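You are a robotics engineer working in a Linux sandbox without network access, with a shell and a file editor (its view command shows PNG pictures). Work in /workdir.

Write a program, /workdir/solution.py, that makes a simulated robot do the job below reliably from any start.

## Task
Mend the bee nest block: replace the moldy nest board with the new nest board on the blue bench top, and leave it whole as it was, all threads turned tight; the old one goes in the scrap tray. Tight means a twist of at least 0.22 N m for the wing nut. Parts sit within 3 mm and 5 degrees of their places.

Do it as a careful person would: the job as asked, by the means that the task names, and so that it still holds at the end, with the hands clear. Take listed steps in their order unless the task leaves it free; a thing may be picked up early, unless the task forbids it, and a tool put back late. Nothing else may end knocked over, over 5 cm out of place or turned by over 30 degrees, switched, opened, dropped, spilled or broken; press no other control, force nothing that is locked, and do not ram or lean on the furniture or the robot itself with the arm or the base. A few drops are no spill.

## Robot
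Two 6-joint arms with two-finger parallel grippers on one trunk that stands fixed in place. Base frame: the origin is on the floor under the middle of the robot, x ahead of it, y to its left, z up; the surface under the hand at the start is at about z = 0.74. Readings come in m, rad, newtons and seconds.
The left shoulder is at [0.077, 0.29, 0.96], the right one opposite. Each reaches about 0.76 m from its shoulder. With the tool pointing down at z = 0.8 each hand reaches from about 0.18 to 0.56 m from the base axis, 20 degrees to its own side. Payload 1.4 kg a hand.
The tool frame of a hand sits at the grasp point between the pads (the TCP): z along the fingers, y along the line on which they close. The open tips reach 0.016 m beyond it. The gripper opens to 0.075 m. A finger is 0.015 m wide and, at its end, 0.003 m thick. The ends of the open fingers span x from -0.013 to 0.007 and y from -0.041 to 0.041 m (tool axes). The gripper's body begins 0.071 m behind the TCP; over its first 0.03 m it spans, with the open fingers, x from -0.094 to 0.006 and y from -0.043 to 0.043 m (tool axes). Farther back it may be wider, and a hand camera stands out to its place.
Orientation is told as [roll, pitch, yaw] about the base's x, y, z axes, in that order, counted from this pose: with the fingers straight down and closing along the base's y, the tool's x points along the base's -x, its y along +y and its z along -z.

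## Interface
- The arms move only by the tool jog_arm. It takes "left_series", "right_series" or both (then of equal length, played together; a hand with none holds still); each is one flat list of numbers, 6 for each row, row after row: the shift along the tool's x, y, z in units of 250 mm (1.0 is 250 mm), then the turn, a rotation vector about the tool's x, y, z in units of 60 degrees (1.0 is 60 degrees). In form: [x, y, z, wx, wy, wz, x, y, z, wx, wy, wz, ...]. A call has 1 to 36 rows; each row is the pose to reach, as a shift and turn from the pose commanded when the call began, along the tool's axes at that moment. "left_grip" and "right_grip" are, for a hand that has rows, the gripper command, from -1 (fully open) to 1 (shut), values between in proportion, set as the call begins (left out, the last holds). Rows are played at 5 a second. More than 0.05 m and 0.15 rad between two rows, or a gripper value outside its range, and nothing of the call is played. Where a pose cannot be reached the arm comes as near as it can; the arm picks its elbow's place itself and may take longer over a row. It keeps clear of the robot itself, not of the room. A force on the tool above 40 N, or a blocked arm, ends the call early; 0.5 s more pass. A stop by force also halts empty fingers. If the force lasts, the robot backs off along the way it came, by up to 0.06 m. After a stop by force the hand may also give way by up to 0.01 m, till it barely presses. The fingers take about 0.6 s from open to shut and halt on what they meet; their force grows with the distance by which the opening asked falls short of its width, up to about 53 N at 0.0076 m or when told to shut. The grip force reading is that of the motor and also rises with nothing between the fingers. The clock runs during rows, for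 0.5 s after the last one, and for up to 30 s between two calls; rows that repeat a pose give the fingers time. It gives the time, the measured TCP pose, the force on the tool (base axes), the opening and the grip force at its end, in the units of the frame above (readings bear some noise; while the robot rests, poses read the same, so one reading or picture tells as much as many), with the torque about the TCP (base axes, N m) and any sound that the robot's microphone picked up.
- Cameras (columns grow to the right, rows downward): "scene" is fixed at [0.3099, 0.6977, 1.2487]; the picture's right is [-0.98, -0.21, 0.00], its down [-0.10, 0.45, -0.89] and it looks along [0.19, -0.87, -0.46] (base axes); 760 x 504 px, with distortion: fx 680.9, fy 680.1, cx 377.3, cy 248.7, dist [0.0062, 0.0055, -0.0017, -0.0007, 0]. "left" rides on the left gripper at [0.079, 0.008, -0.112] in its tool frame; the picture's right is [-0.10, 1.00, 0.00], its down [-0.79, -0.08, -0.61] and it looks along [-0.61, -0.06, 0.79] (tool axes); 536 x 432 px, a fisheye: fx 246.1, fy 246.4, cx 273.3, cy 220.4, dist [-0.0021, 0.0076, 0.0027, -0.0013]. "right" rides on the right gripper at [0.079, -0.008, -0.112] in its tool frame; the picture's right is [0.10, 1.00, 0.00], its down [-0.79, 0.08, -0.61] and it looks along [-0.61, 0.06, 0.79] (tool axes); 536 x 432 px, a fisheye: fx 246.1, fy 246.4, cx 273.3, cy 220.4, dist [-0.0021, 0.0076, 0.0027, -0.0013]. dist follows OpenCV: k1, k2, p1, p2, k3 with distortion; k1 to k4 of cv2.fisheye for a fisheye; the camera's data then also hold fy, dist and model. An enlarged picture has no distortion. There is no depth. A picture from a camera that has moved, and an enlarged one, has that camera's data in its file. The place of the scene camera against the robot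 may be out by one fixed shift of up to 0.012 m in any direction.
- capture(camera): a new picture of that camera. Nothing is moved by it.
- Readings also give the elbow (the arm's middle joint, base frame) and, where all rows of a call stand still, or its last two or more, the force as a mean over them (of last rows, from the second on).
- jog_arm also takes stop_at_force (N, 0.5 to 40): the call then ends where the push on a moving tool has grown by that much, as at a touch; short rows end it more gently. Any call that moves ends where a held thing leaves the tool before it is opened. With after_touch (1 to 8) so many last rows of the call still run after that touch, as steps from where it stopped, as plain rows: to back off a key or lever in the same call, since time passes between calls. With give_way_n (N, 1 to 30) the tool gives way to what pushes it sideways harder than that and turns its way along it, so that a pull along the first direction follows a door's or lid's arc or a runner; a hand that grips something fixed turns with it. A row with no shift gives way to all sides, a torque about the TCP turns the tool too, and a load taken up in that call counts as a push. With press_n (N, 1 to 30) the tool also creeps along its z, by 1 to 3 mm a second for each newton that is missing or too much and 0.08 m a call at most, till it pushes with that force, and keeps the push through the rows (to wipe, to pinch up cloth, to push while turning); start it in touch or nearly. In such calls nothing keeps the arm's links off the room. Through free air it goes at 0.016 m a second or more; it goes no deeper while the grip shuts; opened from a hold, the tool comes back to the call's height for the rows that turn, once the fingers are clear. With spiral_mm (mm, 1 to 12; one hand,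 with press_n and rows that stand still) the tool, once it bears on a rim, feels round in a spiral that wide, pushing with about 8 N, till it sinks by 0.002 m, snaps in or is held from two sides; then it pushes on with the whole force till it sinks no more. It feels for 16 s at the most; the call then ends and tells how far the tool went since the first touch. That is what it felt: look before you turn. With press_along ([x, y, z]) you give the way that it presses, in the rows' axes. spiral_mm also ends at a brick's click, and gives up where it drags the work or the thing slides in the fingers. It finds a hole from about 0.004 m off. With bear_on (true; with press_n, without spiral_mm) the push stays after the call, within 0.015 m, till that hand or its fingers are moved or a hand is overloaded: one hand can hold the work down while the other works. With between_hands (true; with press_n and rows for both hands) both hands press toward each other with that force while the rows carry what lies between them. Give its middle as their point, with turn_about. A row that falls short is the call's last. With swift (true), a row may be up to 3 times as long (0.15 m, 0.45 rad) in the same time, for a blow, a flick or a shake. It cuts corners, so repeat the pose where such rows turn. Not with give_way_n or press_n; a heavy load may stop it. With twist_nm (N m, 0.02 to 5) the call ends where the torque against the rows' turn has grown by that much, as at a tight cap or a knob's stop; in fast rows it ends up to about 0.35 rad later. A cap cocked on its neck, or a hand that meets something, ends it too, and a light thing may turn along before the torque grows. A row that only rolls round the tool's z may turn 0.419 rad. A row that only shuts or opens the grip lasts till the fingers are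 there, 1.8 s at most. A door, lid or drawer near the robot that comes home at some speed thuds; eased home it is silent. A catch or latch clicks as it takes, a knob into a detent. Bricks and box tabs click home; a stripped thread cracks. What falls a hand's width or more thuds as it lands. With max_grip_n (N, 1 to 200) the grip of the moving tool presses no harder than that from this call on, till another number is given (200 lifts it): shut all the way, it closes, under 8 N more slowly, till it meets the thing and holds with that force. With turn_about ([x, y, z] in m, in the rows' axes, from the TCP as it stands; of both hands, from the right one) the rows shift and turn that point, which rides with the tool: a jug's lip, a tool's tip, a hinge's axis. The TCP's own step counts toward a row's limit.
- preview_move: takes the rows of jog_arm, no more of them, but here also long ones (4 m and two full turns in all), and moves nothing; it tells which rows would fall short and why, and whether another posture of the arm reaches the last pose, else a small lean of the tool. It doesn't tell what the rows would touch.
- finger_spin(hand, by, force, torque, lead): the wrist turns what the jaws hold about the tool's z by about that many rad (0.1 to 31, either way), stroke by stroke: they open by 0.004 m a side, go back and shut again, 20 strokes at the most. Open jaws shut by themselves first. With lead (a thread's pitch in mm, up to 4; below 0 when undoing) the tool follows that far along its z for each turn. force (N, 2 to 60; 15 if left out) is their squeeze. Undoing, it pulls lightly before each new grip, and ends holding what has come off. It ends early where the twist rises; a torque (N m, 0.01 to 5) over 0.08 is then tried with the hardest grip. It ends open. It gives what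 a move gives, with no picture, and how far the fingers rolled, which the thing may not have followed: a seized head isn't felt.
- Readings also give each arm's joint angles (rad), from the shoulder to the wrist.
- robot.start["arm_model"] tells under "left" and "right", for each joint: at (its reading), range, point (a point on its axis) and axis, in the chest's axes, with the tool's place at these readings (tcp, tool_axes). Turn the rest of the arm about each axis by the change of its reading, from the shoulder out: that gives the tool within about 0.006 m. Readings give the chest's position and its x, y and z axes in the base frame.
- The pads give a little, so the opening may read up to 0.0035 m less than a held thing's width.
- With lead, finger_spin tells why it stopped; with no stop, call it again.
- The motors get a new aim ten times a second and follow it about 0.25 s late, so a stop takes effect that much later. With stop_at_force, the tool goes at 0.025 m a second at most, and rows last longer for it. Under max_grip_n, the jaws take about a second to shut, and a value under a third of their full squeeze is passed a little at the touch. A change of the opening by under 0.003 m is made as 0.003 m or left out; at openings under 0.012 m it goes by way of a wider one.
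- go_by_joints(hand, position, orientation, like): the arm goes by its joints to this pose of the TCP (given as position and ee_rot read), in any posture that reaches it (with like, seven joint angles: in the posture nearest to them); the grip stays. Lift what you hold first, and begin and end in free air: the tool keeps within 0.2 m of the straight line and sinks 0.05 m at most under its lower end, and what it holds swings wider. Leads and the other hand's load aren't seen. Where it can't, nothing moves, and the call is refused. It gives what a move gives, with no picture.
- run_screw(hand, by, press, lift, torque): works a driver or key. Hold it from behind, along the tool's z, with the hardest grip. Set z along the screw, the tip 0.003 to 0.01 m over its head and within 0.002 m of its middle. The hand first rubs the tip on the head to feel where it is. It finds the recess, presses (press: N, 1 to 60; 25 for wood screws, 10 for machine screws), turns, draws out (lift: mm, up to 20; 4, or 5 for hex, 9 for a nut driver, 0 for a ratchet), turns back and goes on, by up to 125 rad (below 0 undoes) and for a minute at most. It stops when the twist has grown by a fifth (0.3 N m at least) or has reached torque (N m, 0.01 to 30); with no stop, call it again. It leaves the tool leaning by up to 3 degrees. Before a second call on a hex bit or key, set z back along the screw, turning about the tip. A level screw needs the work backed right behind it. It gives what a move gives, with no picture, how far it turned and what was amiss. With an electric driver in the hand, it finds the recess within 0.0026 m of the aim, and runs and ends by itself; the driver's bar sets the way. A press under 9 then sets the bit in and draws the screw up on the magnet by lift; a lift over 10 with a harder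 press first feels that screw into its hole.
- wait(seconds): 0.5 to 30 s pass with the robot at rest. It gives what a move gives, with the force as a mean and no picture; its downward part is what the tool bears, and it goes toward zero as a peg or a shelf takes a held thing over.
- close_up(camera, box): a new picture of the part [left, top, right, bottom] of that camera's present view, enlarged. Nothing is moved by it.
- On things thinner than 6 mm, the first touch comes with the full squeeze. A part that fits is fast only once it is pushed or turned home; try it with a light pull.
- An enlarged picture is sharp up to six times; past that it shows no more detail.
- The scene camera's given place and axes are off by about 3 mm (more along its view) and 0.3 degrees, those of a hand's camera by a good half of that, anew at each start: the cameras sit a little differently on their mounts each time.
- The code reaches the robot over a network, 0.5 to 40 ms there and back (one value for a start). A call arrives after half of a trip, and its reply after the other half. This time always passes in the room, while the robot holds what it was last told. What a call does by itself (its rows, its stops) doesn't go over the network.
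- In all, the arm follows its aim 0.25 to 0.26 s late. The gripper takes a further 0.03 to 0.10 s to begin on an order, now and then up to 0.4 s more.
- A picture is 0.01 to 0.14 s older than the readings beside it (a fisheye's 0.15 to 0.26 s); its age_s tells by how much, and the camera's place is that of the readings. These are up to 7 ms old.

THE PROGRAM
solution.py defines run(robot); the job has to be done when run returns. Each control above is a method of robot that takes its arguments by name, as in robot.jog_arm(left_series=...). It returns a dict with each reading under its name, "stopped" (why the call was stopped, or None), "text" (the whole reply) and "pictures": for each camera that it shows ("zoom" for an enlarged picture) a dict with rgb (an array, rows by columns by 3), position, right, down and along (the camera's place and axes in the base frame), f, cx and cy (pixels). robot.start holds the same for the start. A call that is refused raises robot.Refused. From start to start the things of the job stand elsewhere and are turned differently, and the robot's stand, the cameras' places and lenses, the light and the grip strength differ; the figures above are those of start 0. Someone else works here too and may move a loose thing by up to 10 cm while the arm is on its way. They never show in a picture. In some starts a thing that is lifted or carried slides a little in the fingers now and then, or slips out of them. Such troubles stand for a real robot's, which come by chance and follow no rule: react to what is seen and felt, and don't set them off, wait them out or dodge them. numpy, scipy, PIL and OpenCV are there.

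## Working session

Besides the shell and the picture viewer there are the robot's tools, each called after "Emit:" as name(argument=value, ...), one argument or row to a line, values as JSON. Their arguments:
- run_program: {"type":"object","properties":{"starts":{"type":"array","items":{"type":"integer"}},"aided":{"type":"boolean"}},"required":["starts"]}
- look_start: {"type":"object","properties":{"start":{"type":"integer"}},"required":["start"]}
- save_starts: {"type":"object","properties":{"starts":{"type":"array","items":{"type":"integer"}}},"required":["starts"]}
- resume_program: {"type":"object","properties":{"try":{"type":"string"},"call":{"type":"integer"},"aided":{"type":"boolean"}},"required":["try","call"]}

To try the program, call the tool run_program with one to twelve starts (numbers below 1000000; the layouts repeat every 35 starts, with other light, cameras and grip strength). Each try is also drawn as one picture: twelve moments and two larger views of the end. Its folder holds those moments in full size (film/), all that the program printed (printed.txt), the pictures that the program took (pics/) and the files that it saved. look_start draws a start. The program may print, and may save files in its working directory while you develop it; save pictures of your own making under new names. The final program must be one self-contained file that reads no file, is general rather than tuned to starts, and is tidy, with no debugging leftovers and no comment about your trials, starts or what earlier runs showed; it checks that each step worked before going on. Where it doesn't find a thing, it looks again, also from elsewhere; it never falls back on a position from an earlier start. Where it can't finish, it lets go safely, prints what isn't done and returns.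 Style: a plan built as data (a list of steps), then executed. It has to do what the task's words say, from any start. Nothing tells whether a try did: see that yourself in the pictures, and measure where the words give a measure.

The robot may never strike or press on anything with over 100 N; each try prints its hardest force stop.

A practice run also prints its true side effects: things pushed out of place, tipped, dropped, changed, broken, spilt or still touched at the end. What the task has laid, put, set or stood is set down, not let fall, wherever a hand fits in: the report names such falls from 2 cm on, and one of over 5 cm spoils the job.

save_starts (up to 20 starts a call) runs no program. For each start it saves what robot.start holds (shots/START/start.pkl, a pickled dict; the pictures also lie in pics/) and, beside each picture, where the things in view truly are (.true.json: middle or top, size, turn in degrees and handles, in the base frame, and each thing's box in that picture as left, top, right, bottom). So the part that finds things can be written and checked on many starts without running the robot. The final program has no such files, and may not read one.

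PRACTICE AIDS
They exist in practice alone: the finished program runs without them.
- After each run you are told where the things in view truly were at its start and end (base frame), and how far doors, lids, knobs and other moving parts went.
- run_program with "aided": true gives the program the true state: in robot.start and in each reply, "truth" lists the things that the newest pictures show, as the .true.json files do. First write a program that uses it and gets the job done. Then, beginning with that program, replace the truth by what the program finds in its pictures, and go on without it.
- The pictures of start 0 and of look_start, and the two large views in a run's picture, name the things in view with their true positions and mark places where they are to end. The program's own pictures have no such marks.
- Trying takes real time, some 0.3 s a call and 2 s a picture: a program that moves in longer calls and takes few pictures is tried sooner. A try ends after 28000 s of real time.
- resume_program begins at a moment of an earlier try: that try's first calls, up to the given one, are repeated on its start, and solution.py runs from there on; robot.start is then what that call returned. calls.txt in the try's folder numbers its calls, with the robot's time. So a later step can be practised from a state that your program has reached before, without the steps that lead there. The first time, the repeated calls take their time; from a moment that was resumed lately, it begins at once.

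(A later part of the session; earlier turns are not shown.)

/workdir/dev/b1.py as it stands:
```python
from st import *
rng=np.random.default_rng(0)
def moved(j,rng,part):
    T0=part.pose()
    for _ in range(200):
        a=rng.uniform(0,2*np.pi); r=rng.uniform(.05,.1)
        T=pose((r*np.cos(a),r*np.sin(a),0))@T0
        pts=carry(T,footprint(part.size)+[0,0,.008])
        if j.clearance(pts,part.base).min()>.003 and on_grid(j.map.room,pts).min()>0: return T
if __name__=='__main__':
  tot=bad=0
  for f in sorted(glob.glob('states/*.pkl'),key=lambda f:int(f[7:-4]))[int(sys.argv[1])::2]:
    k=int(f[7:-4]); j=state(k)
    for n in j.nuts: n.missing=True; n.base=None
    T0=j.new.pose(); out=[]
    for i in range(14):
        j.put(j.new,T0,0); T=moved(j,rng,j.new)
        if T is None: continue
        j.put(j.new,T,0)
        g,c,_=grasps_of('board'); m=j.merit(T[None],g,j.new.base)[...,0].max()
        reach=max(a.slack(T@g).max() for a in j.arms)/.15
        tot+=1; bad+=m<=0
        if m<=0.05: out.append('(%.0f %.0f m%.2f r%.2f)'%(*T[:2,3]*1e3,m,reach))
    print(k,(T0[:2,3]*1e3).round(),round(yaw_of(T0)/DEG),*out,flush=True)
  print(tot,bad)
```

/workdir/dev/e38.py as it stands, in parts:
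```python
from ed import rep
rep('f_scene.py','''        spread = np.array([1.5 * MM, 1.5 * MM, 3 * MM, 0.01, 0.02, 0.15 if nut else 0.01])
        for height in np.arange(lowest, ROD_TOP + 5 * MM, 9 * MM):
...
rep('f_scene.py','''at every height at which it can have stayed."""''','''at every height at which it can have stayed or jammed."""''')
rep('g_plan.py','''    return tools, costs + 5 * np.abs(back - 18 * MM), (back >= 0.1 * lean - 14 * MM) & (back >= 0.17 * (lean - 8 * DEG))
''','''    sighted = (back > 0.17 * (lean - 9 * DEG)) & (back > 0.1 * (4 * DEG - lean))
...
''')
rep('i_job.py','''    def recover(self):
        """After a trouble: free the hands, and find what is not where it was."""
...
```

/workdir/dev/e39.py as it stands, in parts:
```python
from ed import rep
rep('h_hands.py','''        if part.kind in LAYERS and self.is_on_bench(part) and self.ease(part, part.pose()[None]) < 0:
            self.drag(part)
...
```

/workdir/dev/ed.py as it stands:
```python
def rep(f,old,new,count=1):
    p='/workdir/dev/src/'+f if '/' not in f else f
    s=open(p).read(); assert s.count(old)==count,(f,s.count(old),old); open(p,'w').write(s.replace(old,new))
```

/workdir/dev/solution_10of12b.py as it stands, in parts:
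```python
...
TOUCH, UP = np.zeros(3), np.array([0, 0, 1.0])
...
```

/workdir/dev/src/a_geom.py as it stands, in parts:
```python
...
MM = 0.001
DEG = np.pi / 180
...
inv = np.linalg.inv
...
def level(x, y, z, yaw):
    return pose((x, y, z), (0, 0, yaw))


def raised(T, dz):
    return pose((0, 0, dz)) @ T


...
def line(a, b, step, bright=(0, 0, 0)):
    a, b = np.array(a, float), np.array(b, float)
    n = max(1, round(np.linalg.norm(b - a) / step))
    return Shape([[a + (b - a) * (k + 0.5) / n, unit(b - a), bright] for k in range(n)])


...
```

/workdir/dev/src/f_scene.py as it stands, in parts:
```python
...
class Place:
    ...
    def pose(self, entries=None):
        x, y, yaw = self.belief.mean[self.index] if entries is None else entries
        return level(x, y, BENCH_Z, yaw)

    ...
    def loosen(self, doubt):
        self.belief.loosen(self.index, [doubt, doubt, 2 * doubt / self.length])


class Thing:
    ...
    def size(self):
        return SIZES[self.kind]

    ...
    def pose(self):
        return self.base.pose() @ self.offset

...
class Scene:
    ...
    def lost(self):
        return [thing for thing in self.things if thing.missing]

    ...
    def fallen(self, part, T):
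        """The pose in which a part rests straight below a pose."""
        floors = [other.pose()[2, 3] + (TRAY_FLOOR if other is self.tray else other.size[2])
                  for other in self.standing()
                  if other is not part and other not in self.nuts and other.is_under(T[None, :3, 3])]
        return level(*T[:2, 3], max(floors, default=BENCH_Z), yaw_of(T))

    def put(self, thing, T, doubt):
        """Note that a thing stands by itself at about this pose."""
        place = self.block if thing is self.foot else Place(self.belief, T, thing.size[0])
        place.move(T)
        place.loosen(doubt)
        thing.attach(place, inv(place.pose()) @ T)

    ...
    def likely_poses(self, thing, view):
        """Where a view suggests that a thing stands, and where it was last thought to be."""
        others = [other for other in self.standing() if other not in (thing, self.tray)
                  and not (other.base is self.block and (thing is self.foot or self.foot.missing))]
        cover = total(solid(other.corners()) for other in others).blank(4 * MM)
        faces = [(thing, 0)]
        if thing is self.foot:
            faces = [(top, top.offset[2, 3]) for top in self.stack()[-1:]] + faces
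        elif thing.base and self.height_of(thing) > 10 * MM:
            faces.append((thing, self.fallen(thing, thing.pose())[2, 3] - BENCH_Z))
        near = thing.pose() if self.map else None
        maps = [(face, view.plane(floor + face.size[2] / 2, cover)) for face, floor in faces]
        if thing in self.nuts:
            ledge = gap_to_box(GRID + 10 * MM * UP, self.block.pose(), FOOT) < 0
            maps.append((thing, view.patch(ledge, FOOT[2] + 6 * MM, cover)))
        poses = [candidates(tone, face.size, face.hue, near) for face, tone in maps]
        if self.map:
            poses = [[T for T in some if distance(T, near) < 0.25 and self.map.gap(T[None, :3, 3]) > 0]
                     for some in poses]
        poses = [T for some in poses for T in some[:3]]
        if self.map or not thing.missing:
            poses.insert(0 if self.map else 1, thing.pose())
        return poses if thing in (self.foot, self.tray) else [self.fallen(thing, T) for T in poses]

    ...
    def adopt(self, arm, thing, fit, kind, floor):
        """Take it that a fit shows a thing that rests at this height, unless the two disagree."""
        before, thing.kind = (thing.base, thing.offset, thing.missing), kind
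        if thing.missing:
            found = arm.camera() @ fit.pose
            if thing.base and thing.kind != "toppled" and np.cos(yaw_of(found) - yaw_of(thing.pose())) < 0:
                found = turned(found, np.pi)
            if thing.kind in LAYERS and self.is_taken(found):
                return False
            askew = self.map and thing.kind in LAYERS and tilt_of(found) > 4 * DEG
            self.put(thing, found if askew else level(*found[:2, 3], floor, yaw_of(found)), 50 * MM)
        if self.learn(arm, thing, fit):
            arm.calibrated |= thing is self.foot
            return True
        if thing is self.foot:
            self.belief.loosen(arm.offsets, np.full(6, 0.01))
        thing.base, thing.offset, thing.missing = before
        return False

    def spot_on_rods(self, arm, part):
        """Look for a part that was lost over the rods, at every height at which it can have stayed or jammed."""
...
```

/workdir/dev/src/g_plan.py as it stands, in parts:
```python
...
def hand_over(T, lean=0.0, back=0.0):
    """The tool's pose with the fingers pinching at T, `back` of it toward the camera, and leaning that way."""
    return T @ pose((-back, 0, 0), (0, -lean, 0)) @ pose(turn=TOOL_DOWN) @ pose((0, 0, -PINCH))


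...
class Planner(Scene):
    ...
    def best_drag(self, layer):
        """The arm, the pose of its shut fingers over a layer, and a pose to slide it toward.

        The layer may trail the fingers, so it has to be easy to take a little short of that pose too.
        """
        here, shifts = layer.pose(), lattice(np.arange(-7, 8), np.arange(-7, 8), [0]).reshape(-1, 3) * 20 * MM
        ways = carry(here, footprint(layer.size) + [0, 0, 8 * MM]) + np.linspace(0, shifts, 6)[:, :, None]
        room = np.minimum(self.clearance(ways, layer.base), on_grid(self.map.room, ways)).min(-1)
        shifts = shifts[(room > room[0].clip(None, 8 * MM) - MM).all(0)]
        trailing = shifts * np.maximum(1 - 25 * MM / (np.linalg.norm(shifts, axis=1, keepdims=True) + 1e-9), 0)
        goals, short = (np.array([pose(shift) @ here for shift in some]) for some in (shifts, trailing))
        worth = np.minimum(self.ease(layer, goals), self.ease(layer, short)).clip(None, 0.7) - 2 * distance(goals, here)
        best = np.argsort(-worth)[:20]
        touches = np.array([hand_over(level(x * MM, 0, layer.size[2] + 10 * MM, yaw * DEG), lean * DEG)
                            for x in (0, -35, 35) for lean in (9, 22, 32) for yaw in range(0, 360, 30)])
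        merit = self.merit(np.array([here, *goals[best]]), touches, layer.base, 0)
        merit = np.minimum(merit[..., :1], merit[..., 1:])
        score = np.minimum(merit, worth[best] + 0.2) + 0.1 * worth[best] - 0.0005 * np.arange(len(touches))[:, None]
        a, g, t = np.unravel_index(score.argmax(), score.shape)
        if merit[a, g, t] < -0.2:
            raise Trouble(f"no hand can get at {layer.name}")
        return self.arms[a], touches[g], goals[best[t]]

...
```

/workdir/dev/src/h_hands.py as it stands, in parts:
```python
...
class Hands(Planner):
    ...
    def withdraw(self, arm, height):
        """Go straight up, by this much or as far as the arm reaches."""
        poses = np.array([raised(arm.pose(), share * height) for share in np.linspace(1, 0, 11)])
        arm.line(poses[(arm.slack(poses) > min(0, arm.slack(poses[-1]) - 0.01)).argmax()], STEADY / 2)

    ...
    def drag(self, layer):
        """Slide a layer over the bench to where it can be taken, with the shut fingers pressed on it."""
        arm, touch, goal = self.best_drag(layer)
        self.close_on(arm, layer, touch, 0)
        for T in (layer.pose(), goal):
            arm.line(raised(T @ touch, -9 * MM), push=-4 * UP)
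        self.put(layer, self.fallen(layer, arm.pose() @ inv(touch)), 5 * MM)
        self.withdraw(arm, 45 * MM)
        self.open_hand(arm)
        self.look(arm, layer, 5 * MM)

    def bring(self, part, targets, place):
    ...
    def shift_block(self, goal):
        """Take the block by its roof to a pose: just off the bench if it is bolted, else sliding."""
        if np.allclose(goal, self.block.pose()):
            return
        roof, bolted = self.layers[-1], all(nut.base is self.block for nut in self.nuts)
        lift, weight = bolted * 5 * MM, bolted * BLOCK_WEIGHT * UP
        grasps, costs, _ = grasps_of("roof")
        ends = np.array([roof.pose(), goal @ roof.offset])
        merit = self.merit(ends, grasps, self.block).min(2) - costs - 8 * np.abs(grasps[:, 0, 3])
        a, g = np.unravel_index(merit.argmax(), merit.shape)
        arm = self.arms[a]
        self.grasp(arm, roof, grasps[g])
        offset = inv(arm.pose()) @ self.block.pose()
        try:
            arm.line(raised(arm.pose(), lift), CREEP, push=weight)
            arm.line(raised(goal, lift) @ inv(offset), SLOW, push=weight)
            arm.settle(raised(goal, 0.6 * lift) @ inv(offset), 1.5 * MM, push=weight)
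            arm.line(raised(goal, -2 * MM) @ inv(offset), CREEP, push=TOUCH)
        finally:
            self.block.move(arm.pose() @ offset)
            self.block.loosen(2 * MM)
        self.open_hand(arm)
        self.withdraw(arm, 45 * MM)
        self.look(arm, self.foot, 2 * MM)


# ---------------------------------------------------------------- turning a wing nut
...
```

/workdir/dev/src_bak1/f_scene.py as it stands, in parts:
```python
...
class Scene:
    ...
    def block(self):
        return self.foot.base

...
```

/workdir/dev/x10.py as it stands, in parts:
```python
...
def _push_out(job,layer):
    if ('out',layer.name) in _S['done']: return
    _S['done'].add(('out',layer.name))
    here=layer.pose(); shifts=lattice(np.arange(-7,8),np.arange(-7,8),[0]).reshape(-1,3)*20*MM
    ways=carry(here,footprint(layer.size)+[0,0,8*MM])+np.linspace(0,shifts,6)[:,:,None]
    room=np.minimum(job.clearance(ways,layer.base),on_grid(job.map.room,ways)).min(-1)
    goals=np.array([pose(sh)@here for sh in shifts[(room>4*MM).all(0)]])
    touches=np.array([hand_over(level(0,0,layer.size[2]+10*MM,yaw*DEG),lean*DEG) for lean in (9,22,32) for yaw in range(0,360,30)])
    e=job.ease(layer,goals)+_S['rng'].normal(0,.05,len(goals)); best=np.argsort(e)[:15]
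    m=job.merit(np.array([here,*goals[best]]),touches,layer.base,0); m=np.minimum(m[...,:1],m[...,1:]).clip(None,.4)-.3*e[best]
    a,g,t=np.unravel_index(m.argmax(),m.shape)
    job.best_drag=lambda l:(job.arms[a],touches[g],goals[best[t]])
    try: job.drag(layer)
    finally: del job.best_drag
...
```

Emit:
run_program(
  starts=[205,22,8,16,15,202],
  aided=true,
)

```text
start 205: the program ran to its end; ended at 847 s after 595 calls; force stops 0; side effects: none; picture: runs/040_start205/film.png
truly, at the start (base frame, m): nest board middle [0.405, -0.065, 0.769], turned -30.0 degrees; nest board middle [0.405, -0.065, 0.784], turned -30.0 degrees; nest board middle [0.559, 0.11, 0.747], turned -12.0 degrees; nest board middle [0.405, -0.065, 0.814], turned -30.0 degrees; nest board middle [0.405, -0.065, 0.829], turned -30.0 degrees; roof board middle [0.405, -0.065, 0.845], turned -30.0 degrees; wing nut middle [0.376, -0.115, 0.862], turned -30.0 degrees; wing nut middle [0.434, -0.015, 0.862], turned -30.0 degrees; moldy nest board middle [0.405, -0.065, 0.799], turned -30.0 degrees; scrap tray top [0.434, -0.299, 0.744], turned -58.0 degrees; nest block foot middle [0.405, -0.065, 0.804], turned -30.0 degrees; scrap tray middle [0.434, -0.299, 0.751], turned -58.0 degrees; escape cone middle [0.27, -0.5, 0.766], turned -90.0 degrees
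truly, at the end (base frame, m): nest board middle [0.403, -0.066, 0.769], turned -30.0 degrees; nest board middle [0.403, -0.066, 0.784], turned -30.0 degrees; nest board middle [0.402, -0.066, 0.799], turned -30.0 degrees; nest board middle [0.403, -0.066, 0.814], turned -30.0 degrees; nest board middle [0.403, -0.066, 0.829], turned -30.0 degrees; roof board middle [0.403, -0.066, 0.845], turned -30.0 degrees; wing nut middle [0.298, -0.198, 0.749], turned -60.0 degrees; wing nut middle [0.537, -0.118, 0.749], turned -100.0 degrees; moldy nest board middle [0.434, -0.299, 0.751], turned -57.0 degrees; scrap tray top [0.434, -0.299, 0.744], turned -58.0 degrees; escape cone middle [0.27, -0.5, 0.766], turned -90.0 degrees; escape cone middle [0.27, -0.57, 0.766], turned -90.0 degrees; frame feeder middle [0.5, 0.432, 0.795], turned -90.0 degrees; scrap tray middle [0.434, -0.299, 0.751], turned -58.0 degrees; short batten middle [0.457, -0.527, 0.749], turned 0.0 degrees; short batten middle [0.457, -0.58, 0.749], turned 0.0 degrees
drag the new nest board (559.6 108.6 740.0 | 78.5 t0.0) to (559.6 108.6 740.0 | 78.5 t0.0) got (557.1 105.7 740.0 | 78.4 t0.0) ease 0.50 TRUE d[ 1.9  4.3 -0.5] yaw -0 tilt 0
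drag the roof (299.5 0.1 740.0 | 60.2 t0.0) to (339.5 0.1 740.0 | 60.2 t0.0) got (309.6 -4.3 740.0 | 55.7 t0.0) ease 0.50 TRUE d[0.4 3.3 0. ] yaw -1 tilt 0
595 848s end real 893 s

start 22: the program ran to its end; ended at 2054 s after 1637 calls; force stops 1, the hardest at 40 N; side effects: nest board on the floor; nest foot was pushed out of place; picture: runs/040_start22/film.png
truly, at the start (base frame, m): nest board middle [0.455, -0.065, 0.769], turned -30.0 degrees; nest board middle [0.455, -0.065, 0.784], turned -30.0 degrees; nest board middle [0.525, 0.107, 0.747], turned 106.0 degrees; nest board middle [0.455, -0.065, 0.814], turned -30.0 degrees; nest board middle [0.455, -0.065, 0.829], turned -30.0 degrees; roof board middle [0.455, -0.065, 0.845], turned -30.0 degrees; wing nut middle [0.426, -0.115, 0.862], turned -30.0 degrees; wing nut middle [0.484, -0.015, 0.862], turned -30.0 degrees; moldy nest board middle [0.455, -0.065, 0.799], turned -30.0 degrees; scrap tray top [0.419, -0.304, 0.744], turned -110.0 degrees; scrap tray middle [0.419, -0.304, 0.751], turned -110.0 degrees; nest block foot middle [0.455, -0.065, 0.804], turned -30.0 degrees; escape cone middle [0.32, -0.5, 0.766], turned -90.0 degrees
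truly, at the end (base frame, m): nest board middle [0.4, -0.082, 0.769], turned -29.0 degrees; nest board middle [0.399, -0.081, 0.784], turned -29.0 degrees; nest board middle [0.356, 0.172, 0.778], turned -71.0 degrees; nest board middle [0.358, 0.171, 0.763], turned -71.0 degrees; roof board middle [0.359, 0.172, 0.748], turned -71.0 degrees; wing nut middle [0.514, -0.206, 0.749], turned -101.0 degrees; wing nut middle [0.359, 0.092, 0.749], turned -20.0 degrees; moldy nest board middle [0.418, -0.306, 0.751], turned -110.0 degrees; scrap tray top [0.419, -0.304, 0.744], turned -110.0 degrees; escape cone middle [0.32, -0.5, 0.766], turned -90.0 degrees; escape cone middle [0.32, -0.57, 0.766], turned -90.0 degrees; mini hive roof middle [0.37, 0.55, 0.755], turned -90.0 degrees; scrap tray middle [0.419, -0.304, 0.751], turned -110.0 degrees; mini frame middle [0.55, 0.477, 0.795], turned -90.0 degrees; frame feeder middle [0.55, 0.432, 0.795], turned -90.0 degrees; mini frame middle [0.55, 0.522, 0.795], turned -90.0 degrees
1634 2046s not done: put the new nest board on the block; put nest board 4 on the block; put nest board 5 on the block; push out; put the roof on the block
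1637 2054s end real 3248 s

start 8: the program ran to its end; ended at 838 s after 566 calls; force stops 0; side effects: none; picture: runs/040_start8/film.png
truly, at the start (base frame, m): nest board middle [0.405, 0.035, 0.769], turned -30.0 degrees; nest board middle [0.405, 0.035, 0.784], turned -30.0 degrees; nest board middle [0.349, 0.294, 0.747], turned 95.0 degrees; nest board middle [0.405, 0.035, 0.814], turned -30.0 degrees; nest board middle [0.405, 0.035, 0.829], turned -30.0 degrees; roof board middle [0.405, 0.035, 0.845], turned -30.0 degrees; wing nut middle [0.376, -0.015, 0.862], turned -30.0 degrees; wing nut middle [0.434, 0.085, 0.862], turned -30.0 degrees; moldy nest board middle [0.405, 0.035, 0.799], turned -30.0 degrees; scrap tray top [0.439, -0.235, 0.744], turned -97.0 degrees; nest block foot middle [0.405, 0.035, 0.804], turned -30.0 degrees; scrap tray middle [0.439, -0.235, 0.751], turned -97.0 degrees; escape cone middle [0.27, -0.4, 0.766], turned -90.0 degrees; short batten middle [0.457, -0.427, 0.749], turned 0.0 degrees; escape cone middle [0.27, -0.47, 0.766], turned -90.0 degrees; short batten middle [0.457, -0.48, 0.749], turned 0.0 degrees
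truly, at the end (base frame, m): nest board middle [0.399, 0.037, 0.769], turned -26.0 degrees; nest board middle [0.4, 0.037, 0.784], turned -26.0 degrees; nest board middle [0.4, 0.036, 0.799], turned 154.0 degrees; nest board middle [0.399, 0.037, 0.814], turned -26.0 degrees; nest board middle [0.399, 0.037, 0.829], turned -26.0 degrees; roof board middle [0.4, 0.037, 0.845], turned -26.0 degrees; wing nut middle [0.485, -0.07, 0.749], turned 22.0 degrees; wing nut middle [0.476, 0.192, 0.749], turned -38.0 degrees; moldy nest board middle [0.439, -0.235, 0.751], turned -97.0 degrees; scrap tray top [0.439, -0.235, 0.744], turned -97.0 degrees; escape cone middle [0.27, -0.4, 0.766], turned -90.0 degrees; escape cone middle [0.27, -0.47, 0.766], turned -90.0 degrees; short batten middle [0.457, -0.427, 0.749], turned 0.0 degrees; short batten middle [0.457, -0.48, 0.749], turned 0.0 degrees; mini hive roof middle [0.32, 0.65, 0.755], turned -90.0 degrees; scrap tray middle [0.439, -0.235, 0.751], turned -97.0 degrees
drag the new nest board (355.8 285.7 740.0 | 3.8 t0.0) to (295.8 205.7 740.0 | 3.8 t0.0) got (309.0 224.5 740.0 | 17.4 t0.0) ease 0.57 TRUE d[-6.   9.5 -0.5] yaw 2 tilt 0
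drag the roof (278.2 81.0 740.0 | 59.8 t0.0) to (338.2 101.0 740.0 | 59.8 t0.0) got (299.5 85.1 740.0 | 59.6 t0.0) ease 0.65 TRUE d[-2.5  7.9  0. ] yaw 1 tilt 0
566 838s end real 901 s

start 16: the program ran to its end; ended at 923 s after 646 calls; force stops 0; side effects: none; picture: runs/040_start16/film.png
truly, at the start (base frame, m): nest board middle [0.505, 0.135, 0.769], turned -30.0 degrees; nest board middle [0.505, 0.135, 0.784], turned -30.0 degrees; nest board middle [0.605, 0.367, 0.747], turned -86.0 degrees; nest board middle [0.505, 0.135, 0.814], turned -30.0 degrees; nest board middle [0.505, 0.135, 0.829], turned -30.0 degrees; roof board middle [0.505, 0.135, 0.845], turned -30.0 degrees; wing nut middle [0.476, 0.085, 0.862], turned -30.0 degrees; wing nut middle [0.534, 0.185, 0.862], turned -30.0 degrees; moldy nest board middle [0.505, 0.135, 0.799], turned -30.0 degrees; scrap tray top [0.469, -0.144, 0.744], turned -68.0 degrees; nest block foot middle [0.505, 0.135, 0.804], turned -30.0 degrees; scrap tray middle [0.469, -0.144, 0.751], turned -68.0 degrees; escape cone middle [0.37, -0.3, 0.766], turned -90.0 degrees; escape cone middle [0.37, -0.37, 0.766], turned -90.0 degrees
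truly, at the end (base frame, m): nest board middle [0.477, 0.127, 0.769], turned -28.0 degrees; nest board middle [0.477, 0.127, 0.784], turned -28.0 degrees; nest board middle [0.477, 0.127, 0.799], turned -28.0 degrees; nest board middle [0.478, 0.127, 0.814], turned -28.0 degrees; nest board middle [0.478, 0.128, 0.829], turned -28.0 degrees; roof board middle [0.478, 0.128, 0.845], turned -28.0 degrees; wing nut middle [0.396, -0.025, 0.749], turned -60.0 degrees; wing nut middle [0.398, 0.254, 0.749], turned -120.0 degrees; moldy nest board middle [0.464, -0.147, 0.751], turned -68.0 degrees; scrap tray top [0.469, -0.144, 0.744], turned -68.0 degrees; escape cone middle [0.37, -0.37, 0.766], turned -90.0 degrees; escape cone middle [0.37, -0.3, 0.766], turned -90.0 degrees; long batten middle [0.347, -0.685, 0.749], turned -90.0 degrees; long batten middle [0.4, -0.685, 0.749], turned -90.0 degrees; short batten middle [0.557, -0.38, 0.749], turned 0.0 degrees; short batten middle [0.557, -0.327, 0.749], turned 0.0 degrees
drag the new nest board (588.9 374.9 740.0 | 5.0 t0.0) to (508.9 434.9 740.0 | 5.0 t0.0) got (536.0 420.6 740.0 | 4.8 t0.0) ease 0.97 TRUE d[ 20.  -10.6  -0.5] yaw -1 tilt 0
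drag the roof (400.2 340.5 740.0 | 0.2 t0.0) to (400.2 320.5 740.0 | 0.2 t0.0) got (399.9 340.2 740.0 | 0.1 t0.0) ease 0.97 TRUE d[19.1 -7.2  0. ] yaw -0 tilt 0
646 923s end real 954 s

start 15: the program ran to its end; ended at 893 s after 574 calls; force stops 0; side effects: none; picture: runs/040_start15/film.png
truly, at the start (base frame, m): nest board middle [0.455, -0.015, 0.769], turned -30.0 degrees; nest board middle [0.455, -0.015, 0.784], turned -30.0 degrees; nest board middle [0.548, 0.159, 0.747], turned -108.0 degrees; nest board middle [0.455, -0.015, 0.814], turned -30.0 degrees; nest board middle [0.455, -0.015, 0.829], turned -30.0 degrees; roof board middle [0.455, -0.015, 0.845], turned -30.0 degrees; wing nut middle [0.426, -0.065, 0.862], turned -30.0 degrees; wing nut middle [0.484, 0.035, 0.862], turned -30.0 degrees; moldy nest board middle [0.455, -0.015, 0.799], turned -30.0 degrees; scrap tray top [0.427, -0.261, 0.744], turned -95.0 degrees; nest block foot middle [0.455, -0.015, 0.804], turned -30.0 degrees; scrap tray middle [0.427, -0.261, 0.751], turned -95.0 degrees; escape cone middle [0.32, -0.45, 0.766], turned -90.0 degrees
truly, at the end (base frame, m): nest board middle [0.434, -0.007, 0.769], turned -29.0 degrees; nest board middle [0.434, -0.007, 0.784], turned -29.0 degrees; nest board middle [0.434, -0.006, 0.799], turned 151.0 degrees; nest board middle [0.434, -0.007, 0.814], turned -29.0 degrees; nest board middle [0.434, -0.007, 0.829], turned -29.0 degrees; roof board middle [0.433, -0.007, 0.845], turned -29.0 degrees; wing nut middle [0.307, -0.133, 0.749], turned 98.0 degrees; wing nut middle [0.358, 0.113, 0.749], turned -142.0 degrees; moldy nest board middle [0.429, -0.262, 0.751], turned -95.0 degrees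; scrap tray top [0.427, -0.261, 0.744], turned -95.0 degrees; escape cone middle [0.32, -0.45, 0.766], turned -90.0 degrees; escape cone middle [0.32, -0.52, 0.766], turned -90.0 degrees; mini hive roof middle [0.37, 0.6, 0.755], turned -90.0 degrees; scrap tray middle [0.427, -0.261, 0.751], turned -95.0 degrees; frame feeder middle [0.55, 0.482, 0.795], turned -90.0 degrees; mini frame middle [0.55, 0.527, 0.795], turned -90.0 degrees
drag the new nest board (549.9 176.5 740.0 | 164.1 t0.0) to (509.9 136.5 740.0 | 164.1 t0.0) got (531.5 153.6 740.0 | 160.9 t0.0) ease 0.97 TRUE d[ -0.5 -16.6  -0.5] yaw -2 tilt 0
574 893s end real 944 s

start 202: the program ran to its end; ended at 813 s after 543 calls; force stops 0; side effects: none; picture: runs/040_start202/film.png
truly, at the start (base frame, m): nest board middle [0.405, -0.065, 0.769], turned -30.0 degrees; nest board middle [0.405, -0.065, 0.784], turned -30.0 degrees; nest board middle [0.525, 0.129, 0.747], turned 83.0 degrees; nest board middle [0.405, -0.065, 0.814], turned -30.0 degrees; nest board middle [0.405, -0.065, 0.829], turned -30.0 degrees; roof board middle [0.405, -0.065, 0.845], turned -30.0 degrees; wing nut middle [0.376, -0.115, 0.862], turned -30.0 degrees; wing nut middle [0.434, -0.015, 0.862], turned -30.0 degrees; moldy nest board middle [0.405, -0.065, 0.799], turned -30.0 degrees; scrap tray top [0.493, -0.326, 0.744], turned -88.0 degrees; nest block foot middle [0.405, -0.065, 0.804], turned -30.0 degrees; scrap tray middle [0.493, -0.326, 0.751], turned -88.0 degrees; escape cone middle [0.27, -0.5, 0.766], turned -90.0 degrees
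truly, at the end (base frame, m): nest board middle [0.403, -0.068, 0.769], turned -30.0 degrees; nest board middle [0.403, -0.068, 0.784], turned -30.0 degrees; nest board middle [0.403, -0.067, 0.799], turned -30.0 degrees; nest board middle [0.403, -0.067, 0.814], turned -30.0 degrees; nest board middle [0.403, -0.068, 0.829], turned -29.0 degrees; roof board middle [0.402, -0.067, 0.845], turned -30.0 degrees; wing nut middle [0.321, -0.219, 0.749], turned -59.0 degrees; wing nut middle [0.34, 0.06, 0.749], turned 61.0 degrees; moldy nest board middle [0.495, -0.326, 0.751], turned -89.0 degrees; scrap tray top [0.493, -0.326, 0.744], turned -88.0 degrees; escape cone middle [0.27, -0.5, 0.766], turned -90.0 degrees; escape cone middle [0.27, -0.57, 0.766], turned -90.0 degrees; mini hive roof middle [0.32, 0.55, 0.755], turned -90.0 degrees; mini frame middle [0.5, 0.477, 0.795], turned -90.0 degrees; frame feeder middle [0.5, 0.432, 0.795], turned -90.0 degrees; short batten middle [0.457, -0.527, 0.749], turned 0.0 degrees
drag the new nest board (526.9 125.2 740.0 | 172.7 t0.0) to (446.9 65.2 740.0 | 172.7 t0.0) got (475.4 79.7 740.0 | 172.4 t0.0) ease 0.90 TRUE d[-0.4  8.3 -0.5] yaw 1 tilt 0
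drag the roof (520.4 -160.3 740.0 | 39.9 t0.0) to (460.4 -180.3 740.0 | 39.9 t0.0) got (504.8 -165.3 740.0 | 40.1 t0.0) ease 0.97 TRUE d[2.2 5.3 0. ] yaw 1 tilt 0
543 813s end real 887 s
```

```bash
cd /workdir/dev; grep -n "##\|SLIP\|SOUND\|STOP\|drag plan" ../runs/040_start22/log.txt | head -40 | cut -c1-200
```

```text
25:  20   22.0 ## done: find the things on the bench
33:  25   26.9 ## done: tell which board is moldy
37:  28   35.0 ## done: note where the block stands
62:  48   68.4 ## done: bring the block within easy reach
198: 146  254.9 ## done: take off wing nut 1
331: 241  445.0 ## done: take off wing nut 2
345: 250  461.0 SLIP the roof at 120
347: 251  462.4 ## trying to lay the roof aside: slip
388: 284  502.4 ## done: lay the roof aside
404: 295  518.4 SLIP nest board 5 at 116
406: 296  519.7 ## trying to lay nest board 5 aside: slip
448: 330  557.8 ## done: lay nest board 5 aside
463: 340  572.5 SLIP nest board 4 at 105
465: 341  573.8 ## trying to lay nest board 4 aside: slip
511: 379  614.8 ## done: lay nest board 4 aside
530: 393  636.0 SLIP the moldy board at 128
532: 394  637.4 ## trying to put the moldy board in the scrap tray: slip
629: 476  705.0 ## done: put the moldy board in the scrap tray
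630: 476  705.0  drag plan left (-1.9 0.0 36.9 | 180.0 t171.0) (468.6 132.3 740.0 | 16.7 t0.0)
645: 489  727.1 STOP stopped in row 8 (left hand): the force on the tool passed its limit at 40 N (the readings are from after the stop); the commanded pose is now the mea
646: 489  727.1 ## trying to push out: the left arm stopped short: stopped in row 8 (left hand): the force on the tool passed its limit at 40 N (the readings are from after the stop); the commanded po
649: 494  740.5 ## done: push out
659: 501  746.9 ## trying to put the new nest board on the block: the new nest board is not where it was
799: 621  859.8 ## trying to put the new nest board on the block: cannot find the new nest board
852: 666  913.6 SOUND heard: thud, thud, thud
903: 702  950.6 ## trying to put the new nest board on the block: cannot find the new nest board
998: 776 1033.5 ## trying to put the new nest board on the block: cannot find the new nest board
1091: 847 1114.2 ## trying to put the new nest board on the block: cannot find the new nest board
1184: 919 1199.5 ## trying to put the new nest board on the block: cannot find the new nest board
1277: 991 1283.6 ## trying to put the new nest board on the block: cannot find the new nest board
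1370:1063 1368.6 ## trying to put the new nest board on the block: cannot find the new nest board
1461:1132 1448.9 ## trying to put the new nest board on the block: cannot find the new nest board
1556:1205 1533.5 ## trying to put the new nest board on the block: cannot find the new nest board
1649:1277 1620.5 ## trying to put the new nest board on the block: cannot find the new nest board
1740:1346 1701.3 ## trying to put the new nest board on the block: cannot find the new nest board
1831:1415 1785.2 ## trying to put the new nest board on the block: cannot find the new nest board
1926:1489 1874.2 ## trying to put the new nest board on the block: cannot find the new nest board
2021:1563 1962.2 ## trying to put the new nest board on the block: cannot find the new nest board
2114:1634 2046.2 ## trying to put the new nest board on the block: cannot find the new nest board
2115:1634 2046.2 ## not done: put the new nest board on the block; put nest board 4 on the block; put nest board 5 on the block; push out; put the roof on the block
```

View /workdir/runs/040_start22/film.png

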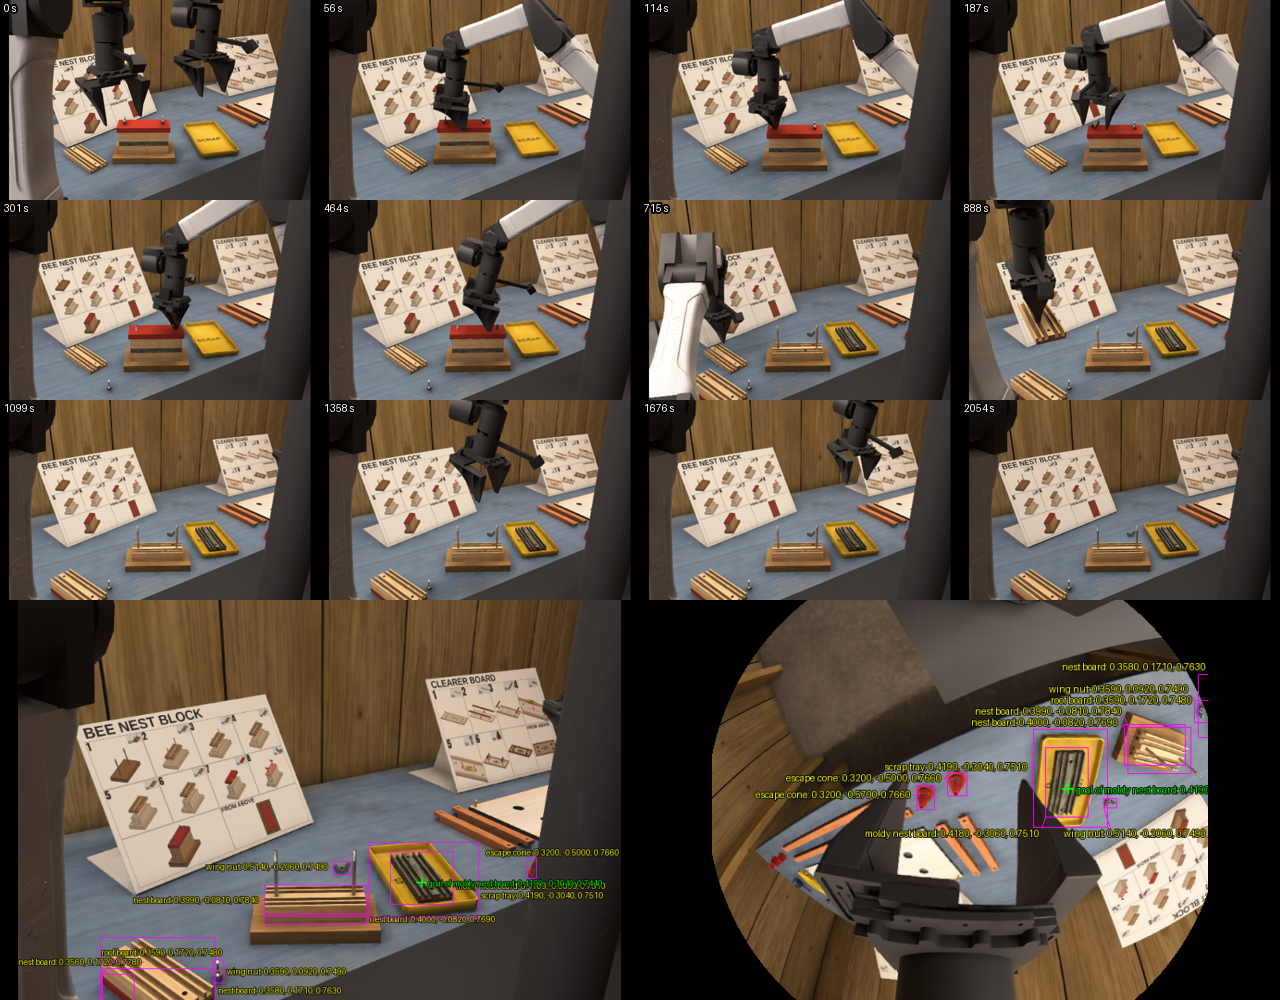

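```bash
cd /workdir/dev && sed -n 630,680p ../runs/040_start22/log.txt | cut -c1-230; sed -n 532,560p ../runs/040_start22/log.txt | cut -c1-200
```

```text
 476  705.0  drag plan left (-1.9 0.0 36.9 | 180.0 t171.0) (468.6 132.3 740.0 | 16.7 t0.0)
 477  707.1     grip 0 -> 0.0 F 46.3 moved [ 0. -0.  0.  0.  0.  0.]
 479  715.0   travel l (527.6 109.8 816.6 | -163.4 t171.0) err [ 0.8 -1.9 -0.3 -3.2 -1.4 -3. ]
 480  715.0    fit the new nest board l q 0.88 d [-0.1 -2.3  1.5 -6.  -2.9 -2.7] sd [0.1 0.1 0.2 8.7 3.7 0.8] 
 480  715.0    learn (528.9 111.4 740.0 | 16.6 t0.0) TRUE d[-3.9 -4.4 -0.5] yaw -1 tilt 0 
 481  716.9     line l go [ -0.4  -0.2 -16.2] err [ 0.3 -0.5  1.  -1.7  1.2 -0.4]
 482  716.9    fit the new nest board l q 0.87 d [-1.2  0.9  1.  -1.8 -0.1  0.6] sd [0.1 0.1 0.2 7.9 3.6 0.8] 
 482  716.9    learn (527.6 111.8 740.0 | 16.7 t0.0) TRUE d[-2.6 -4.8 -0.5] yaw -1 tilt 0 
 483  718.9     line l go [ -1.6   1.  -22.2] err [ 0.6  0.1  1.3  1.3 -2.5 -0.1]
 484  718.9    fit the new nest board l q 0.88 d [ 0.1  0.5 -0.1 -0.2 -0.7  0.3] sd [0.1 0.1 0.2 6.6 3.2 0.8] 
 484  718.9    learn (527.6 112.1 740.0 | 16.7 t0.0) TRUE d[-2.6 -5.1 -0.5] yaw -1 tilt 0 
 485  720.5     line l go [-0.6  0.3 -1.4] err [-1.3 -0.1 -2.1  0.6  2.8 -0.8]
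 486  722.1     line l go [1.3 0.1 2.1] err [-0.   1.  -1.  -0.2  0.8  2.3]
 487  723.4     grip 0 -> 0.0 F 46.3 moved [ 0.   0.1  0.1  0.5 -0.1  0.2]
 488  725.1     line l go [-0.  -1.2 -8. ] err [-1.8  1.2  2.5  2.5  6.4  1.1]
 489  727.1 STOP stopped in row 8 (left hand): the force on the tool passed its limit at 40 N (the readings are from after the stop); the commanded pose is now the mea
 489  727.1 ## trying to push out: the left arm stopped short: stopped in row 8 (left hand): the force on the tool passed its limit at 40 N (the readings are from after the stop); the commanded pose is now the measured one
 492  734.9     grip 75 -> 0.5 F 0.2 moved [-0.  -0.1  0.   0.  -0.  -0.1]
 493  739.5     line l go [  0.    0.  157.6] err [-2.1  0.6 -2.7  3.6 11.  -1.6]
 494  740.5 ## done: push out
 494  740.5  transfer the new nest board 0.64 left grasp (-45.3 0.0 19.5 | 180.0 t164.0) (402.6 -74.7 792.0 | -118.5 t0.0)
 495  741.9     grip 75 -> 0.8 F 0.1 moved [-1.   0.4 -2.9  2.2  5.6  0. ]
 496  744.5   travel l (481.1 100.4 794.1 | -163.4 t164.5) err [-3.1  1.3 -5.5  2.1  9.7  0.6]
 497  744.5    fit the new nest board l q 0.24 d [-5.3 -4.7 -4.6 13.7 -7.3 19.6] sd [0.3 0.1 0.5 8.3 9.9 1.4] FAILED
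 498  744.5    fit the new nest board l q 0.38 d [-14.4  -9.2  -6.8  16.1 -12.6  16. ] sd [ 0.4  0.1  0.7  7.9 12.   1.6] 
 498  744.5    learn (521.2 99.0 740.0 | 17.9 t0.0) TRUE d[-18.2  -5.   33.5] yaw -1 tilt 6 
 499  746.9     line l go [ -7.5 -15.7 -19.7] err [-4.   1.7 -3.6  8.1 12.4  0.7]
 500  746.9    fit the new nest board l q 0.06 d [ 1.5 -5.4 -0.1  3.7  1.  21.2] sd [ 0.5  0.2  0.5 12.7  9.3  1.6] FAILED
 501  746.9    fit the new nest board l q 0.08 d [ -1.2  -7.2  16.6  -4.8 -60.2  10.5] sd [ 0.3  0.2  0.6 11.4 10.8  2.8] FAILED
 501  746.9 ## trying to put the new nest board on the block: the new nest board is not where it was
 503  749.5     grip 75 -> 0.8 F 0.1 moved [-0.1  0.  -0.1  0.2  0.3 -0. ]
 504  753.5     line l go [  0.    0.  142.2] err [ 0.4 -0.3 -2.3  3.4  5.9 -2.2]
 507  754.4    fit the block l q 0.76 d [  0.2 -10.5   5.8 -28.5  11.4 174.1] sd [0.1 0.1 0.2 1.9 2.8 1.3] 
 507  754.4    learn (403.2 -74.5 740.0 | 61.2 t0.0) TRUE d[-3.2 -7.5 -0.5] yaw -0 tilt 0 
 507  754.4  spot? the block left True (403.2 -74.5 740.0 | 61.2 t0.0) TRUE d[-3.2 -7.5 -0.5] yaw -0 tilt 0
 508  754.4    fit the new nest board l q 0.07 d [  7.4 -15.    0.4  11.6 -83.4   6. ] sd [ 0.6  0.2  0.7 11.8 12.   2.5] FAILED
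 509  754.4    fit the new nest board l q 0.23 d [19.8 12.7 -1.9 71.3 63.3 40.1] sd [ 1.   0.2  0.8 10.8  7.3  2.1] FAILED
 510  754.4    fit the new nest board l q 0.22 d [ -0.5  -6.3 -10.8 -69.6 -51.5 -28.9] sd [ 0.2  0.5  1.2  8.5 21.3  8.5] FAILED
 511  754.4    fit the new nest board l q 0.31 d [  -2.     1.2    0.4 -188.9  -90.4  -38.3] sd [ 0.2  0.1  1.5  8.2 15.8  1.6] FAILED
 511  754.4  spot? the new nest board left False  
 512  759.4     grip 75 -> 0.8 F 0.0 moved [ 0.1 -0.2  0.3 -0.3 -0.6 -0.1]
 513  762.3   travel l (296.1 169.8 1002.4 | -180.0 t162.8) err [-0.4 -0.2  0.9 -2.2 -3.  -0.6]
 515  762.3    fit the block l q 0.73 d [  1.9  -1.   -3.6   4.   -8.  184.6] sd [0.3 0.4 0.4 2.9 3.7 3.3] 
 515  762.3    learn (404.7 -75.9 740.0 | 61.6 t0.0) TRUE d[-4.7 -6.1 -0.5] yaw -1 tilt 0 
 515  762.3  spot? the block left True (404.7 -75.9 740.0 | 61.6 t0.0) TRUE d[-4.7 -6.1 -0.5] yaw -1 tilt 0
 516  762.3    fit the new nest board l q 0.09 d [ -8.3 -13.3   0.6 -37.4  14.9  38.8] sd [ 1.9  1.8  2.4 15.2 15.7 10.8] FAILED
 517  762.3    fit the new nest board l q 0.08 d [ -5.9  -9.3   7.1 -48.9 -14.8 -91.8] sd [ 1.3  0.3  1.8 15.   9.1  2.8] FAILED
 518  762.3    fit the new nest board l q 0.05 d [-3.1 -5.7 28.9 32.8  0.9 18.6] sd [1.1 0.1 0.8 7.1 6.4 1.2] FAILED
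 519  762.3    fit the new nest board l q 0.09 d [  -7.5    0.8    4.9 -127.2   31.1   49.1] sd [ 2.6  1.4  1.8 11.1  7.   5.3] FAILED
 520  762.3    fit the new nest board l q 0.23 d [  7.5  -5.9 -19.7  33.6  40.   80.8] sd [ 0.3  0.8  1.3 10.5 35.7 20.9] FAILED
 521  762.3    fit the new nest board l q 0.24 d [  2.1  -5.8 -30.4  42.5 201.1  84.9] sd [ 0.2  0.6  1.   9.9 11.2  6.6] FAILED
 394  637.4 ## trying to put the moldy board in the scrap tray: slip
 396  639.2  lose the moldy board (406.3 -75.7 868.6 | 61.5 t0.0) -> (406.3 -75.7 868.6 | 61.5 t0.0) block
 397  640.6     grip 75 -> 75.0 F 0.2 moved [ 0.  -0.  -0.   0.  -0.1 -0. ]
 398  642.5     line r go [ 0.   0.  32.1] err [ 0.9  0.1  1.3  3.  -4.2 -1. ]
 400  642.5    fit the block r q 0.59 d [ -1.9   3.   19.  -23.2  -2.9  -0.9] sd [ 0.1  0.4  1.3 16.7  3.5  1.4] 
 401  642.5    fit the block r q 0.23 d [  8.7  13.   11.6 -98.3 -67.6 -31.2] sd [0.8 1.  1.1 7.6 4.7 4.6] FAILED
 402  642.5    fit the block r q 0.46 d [  20.    -2.8   12.5   -8.7  -49.8 -149.5] sd [ 0.1  0.8  2.4 39.4  5.   1.8] FAILED
 403  642.5    fit the block r q 0.11 d [  10.1   -9.7   15.5  -38.2   35.9 -151.3] sd [ 0.4  0.8  2.3 14.8  8.7  3.9] FAILED
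 404  642.5    fit the block r q 0.65 d [  -4.     1.7    2.9   17.   -58.2 -148.5] sd [ 0.1  0.5  0.9 28.2  4.2  1.6] 
 404  642.5    learn (405.5 -75.6 740.0 | 61.5 t0.0) TRUE d[-5.5 -6.4 -0.5] yaw -0 tilt 0 REJECTED
 404  642.5    learn (405.0 -74.3 740.0 | 61.1 t0.0) TRUE d[-5.  -7.7 -0.5] yaw -0 tilt 0 
 404  642.5  spot? the block right True (405.0 -74.3 740.0 | 61.1 t0.0) TRUE d[-5.  -7.7 -0.5] yaw -0 tilt 0
 405  642.5    fit the moldy board r q 0.73 d [ -0.2  -3.  -16.2  17.9   9.9   6.5] sd [ 0.1  0.1  0.3 10.3  3.6  0.9] 
 406  642.5    fit the moldy board r q 0.27 d [-3.6  1.6 -1.2 -2.1 10.7  3.8] sd [ 0.1  0.3  0.6 21.8  8.7  1.5] FAILED
 407  642.5    fit the moldy board r q 0.22 d [ -4.8  -0.9   0.1  -9.4 -15.4  -2. ] sd [ 0.1  0.2  0.4 16.2  4.8  1.8] FAILED
 408  642.5    fit the moldy board r q 0.20 d [ -3.1  -0.7 -10.  -16.4  15.    4.9] sd [ 0.2  0.2  0.4 18.9  6.8  1.8] FAILED
 409  642.5    fit the moldy board r q 0.16 d [  3.    0.5  -5.6 -13.9 -43.7   9.6] sd [ 0.3  0.2  0.5 17.1  6.1  2.1] FAILED
 410  642.5    fit the moldy board r q 0.15 d [ -2.3   3.2  -0.4 -63.3  25.7   4. ] sd [0.3 0.1 0.3 6.8 4.2 1.7] FAILED
 411  642.5    fit the moldy board r q 0.14 d [-1.1 -1.2 -2.7  0.7 -3.6  6.6] sd [ 0.3  0.3  0.5 20.4  6.2  2. ] FAILED
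 412  642.5    fit the moldy board r q 0.13 d [ -0.   -5.5  -1.3 -14.4  -5.1   5.1] sd [ 0.2  0.3  0.3 20.   4.3  2. ] FAILED
 413  642.5    fit the moldy board r q 0.10 d [ 0.   3.5 -8.9 -7.3 32.2  6.5] sd [ 0.4  0.3  0.4 19.8  5.6  1.9] FAILED
 414  642.5    fit the moldy board r q 0.09 d [  1.4  -2.3   3.4 -10.3 -12.1   4.5] sd [ 0.3  0.2  0.3 19.6  5.3  1.9] FAILED
 414  642.5  on rods? the moldy board False (405.9 -74.4 868.6 | 61.1 t0.0) TRUE d[ -6.9  -7.6 -77.1] yaw -0 tilt 0
 415  642.5    fit the moldy board r q 0.70 d [ -2.5  -2.2 -15.6  15.4  -8.7   5.2] sd [ 0.2  0.2  0.5 17.   5.5  1.3] 
 416  642.5    fit the moldy board r q 0.74 d [   4.    -1.9  -25.7   26.5 -176.2    9.4] sd [ 0.2  0.4  0.6 25.2  8.8  1.8] 
 417  642.5    fit the moldy board r q 0.11 d [ -8.6  -8.4  -0.3  -2.2  59.8 280.4] sd [ 0.6  0.1  0.8 10.2  7.4  2.3] FAILED
 418  642.5    fit the moldy board r q 0.17 d [   4.7  -18.8   -6.4 -131.9  -22.6  110.2] sd [1.5 1.3 1.5 9.4 7.9 6.3] FAILED
 419  642.5    fit the moldy board r q 0.23 d [   8.8    7.     5.   -20.5   47.4 -157.7] sd [ 0.6  0.2  0.8  6.8 13.6  2.7] FAILED
 420  642.5    fit the moldy board r q 0.23 d [ 10.6   9.1  -9.4 -35.7  63.9  40.9] sd [ 0.4  0.2  0.9  7.2 17.   3.3] FAILED
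```

```bash
cd /workdir/dev && cat > e40.py <<'EOF'
from ed import rep
rep('h_hands.py','''        for T in (layer.pose(), goal):
            arm.line(raised(T @ touch, -9 * MM), push=-4 * UP)
        self.put(layer, self.fallen(layer, arm.pose() @ inv(touch)), 5 * MM)
        self.withdraw(arm, 45 * MM)
''','''        try:
            for T in (layer.pose(), goal):
                arm.line(raised(T @ touch, -9 * MM), push=-4 * UP)
        finally:
            self.put(layer, self.fallen(layer, arm.pose() @ inv(touch)), 5 * MM)
            self.withdraw(arm, 45 * MM)
''')
rep('g_plan.py','''        touches = np.array([hand_over(level(x * MM, 0, layer.size[2] + 10 * MM, yaw * DEG), lean * DEG)
                            for x in (0, -35, 35) for lean in (9, 22, 32) for yaw in range(0, 360, 30)])
''','''        across_grooves = np.array([90, -90, 65, -65, 115, -115, 40, -40, 140, -140]) * DEG
        touches = np.array([hand_over(level(x * MM, 0, layer.size[2] + 10 * MM, yaw), lean * DEG)
                            for x in (0, -35, 35) for lean in (9, 22, 32) for yaw in across_grooves])
''')
rep('f_scene.py','''        if thing is self.foot:
            self.belief.loosen(arm.offsets, np.full(6, 0.01))
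        thing.base, thing.offset, thing.missing = before
''','''        thing.base, thing.offset, thing.missing = before
        if thing is self.foot and (thing.missing or not arm.calibrated):
            self.belief.loosen(arm.offsets, np.full(6, 0.01))
''')
rep('i_job.py','''        self.block.loosen(2 * MM)
        if self.lost():
''','''        self.block.loosen(2 * MM)
        for part in self.lost():
            if part.base is self.block and not self.foot.missing:
                self.spot_on_rods(free[0], part)
        if self.lost():
''')
EOF
python3 e40.py && sed -i 's/for lean in (9,22,32) for yaw in range(0,360,30)/for lean in (9,22,32) for yaw in (90,-90,65,-65,115,-115,40,-40,140,-140)/' x10.py && python3 mk.py log.py x10.py; cat b3.py; for s in 205 8 16 15 202; do echo == $s; grep "## trying\|REJECTED\|STOP\|SOUND" ../runs/040_start$s/log.txt | grep -v ": slip" | cut -c1-170; done
```

```text
2322 lines
from b1 import *
tot=bad=drags=0
for f in sorted(glob.glob('states/*.pkl'),key=lambda f:int(f[7:-4]))[int(sys.argv[1])::2]:
    k=int(f[7:-4]); j=state(k)
    for n in j.nuts: n.missing=True; n.base=None
    j.layers[2:]=[]; j.things=[t for t in j.things if t.base is not j.block or t is j.foot or t in j.layers]
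    T0=j.new.pose(); out=['e%.2f'%j.ease(j.new,T0[None])[0]]
    for i in range(25):
        j.put(j.new,T0,0); T=moved(j,rng,j.new)
        if T is None: continue
        j.put(j.new,T,0); e=j.ease(j.new,T[None])[0]; tot+=1
        if e<0:
            t=time.time(); drags+=1
            try:
                arm,touch,goal=j.best_drag(j.new)
                m=j.merit(np.array([T,goal]),touch[None],j.new.base,0)[j.arms.index(arm),0]
                out.append('(%.0f %.0f e%.2f > %s %s lean %.0f m%s e%.2f %.1fs)'%(*T[:2,3]*1e3,e,arm.side[0],((goal-T)[:2,3]*1e3).round(),180-tilt_of(touch)/DEG,m,j.ease(j.new,goal[None])[0],time.time()-t))
            except Trouble: bad+=1; out.append('(%.0f %.0f NONE)'%(*T[:2,3]*1e3,))
    print(k,(T0[:2,3]*1e3).round(),round(yaw_of(T0)/DEG),*out,flush=True)
print(tot,drags,bad)
== 205
== 8
== 16
 299  513.5    learn (461.4 135.2 740.0 | 62.6 t0.0) TRUE d[16.6 -6.2 -0.5] yaw -1 tilt 0 REJECTED
 600  866.1 ## trying to put the roof on the block: the roof is not where it was
== 15
 535  843.4 ## trying to push out: the roof is not where it was
== 202
 485  748.9    learn (403.5 -68.4 740.0 | 60.1 t0.0) TRUE d[-0.5  0.4 -0.5] yaw -0 tilt 0 REJECTED
```

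```bash
cd /workdir/dev && nproc; (timeout 550 python3 b3.py 0 > b3_0.txt 2>&1 &) ; timeout 550 python3 b3.py 1 > b3_1.txt 2>&1; sleep 5; tail -n1 b3_0.txt b3_1.txt; grep -o "([^()]*NONE)" b3_0.txt b3_1.txt | head -20; grep -o "m\[[^]]*\]" b3_0.txt b3_1.txt | cut -d: -f2 | sort | uniq -c | sort -k2 | head -50
```

```text
2
==> b3_0.txt <==
375 1 0

==> b3_1.txt <==
375 13 0
      1 m[0.89 1.  ]
      1 m[0.94 1.  ]
     12 m[1. 1.]
```

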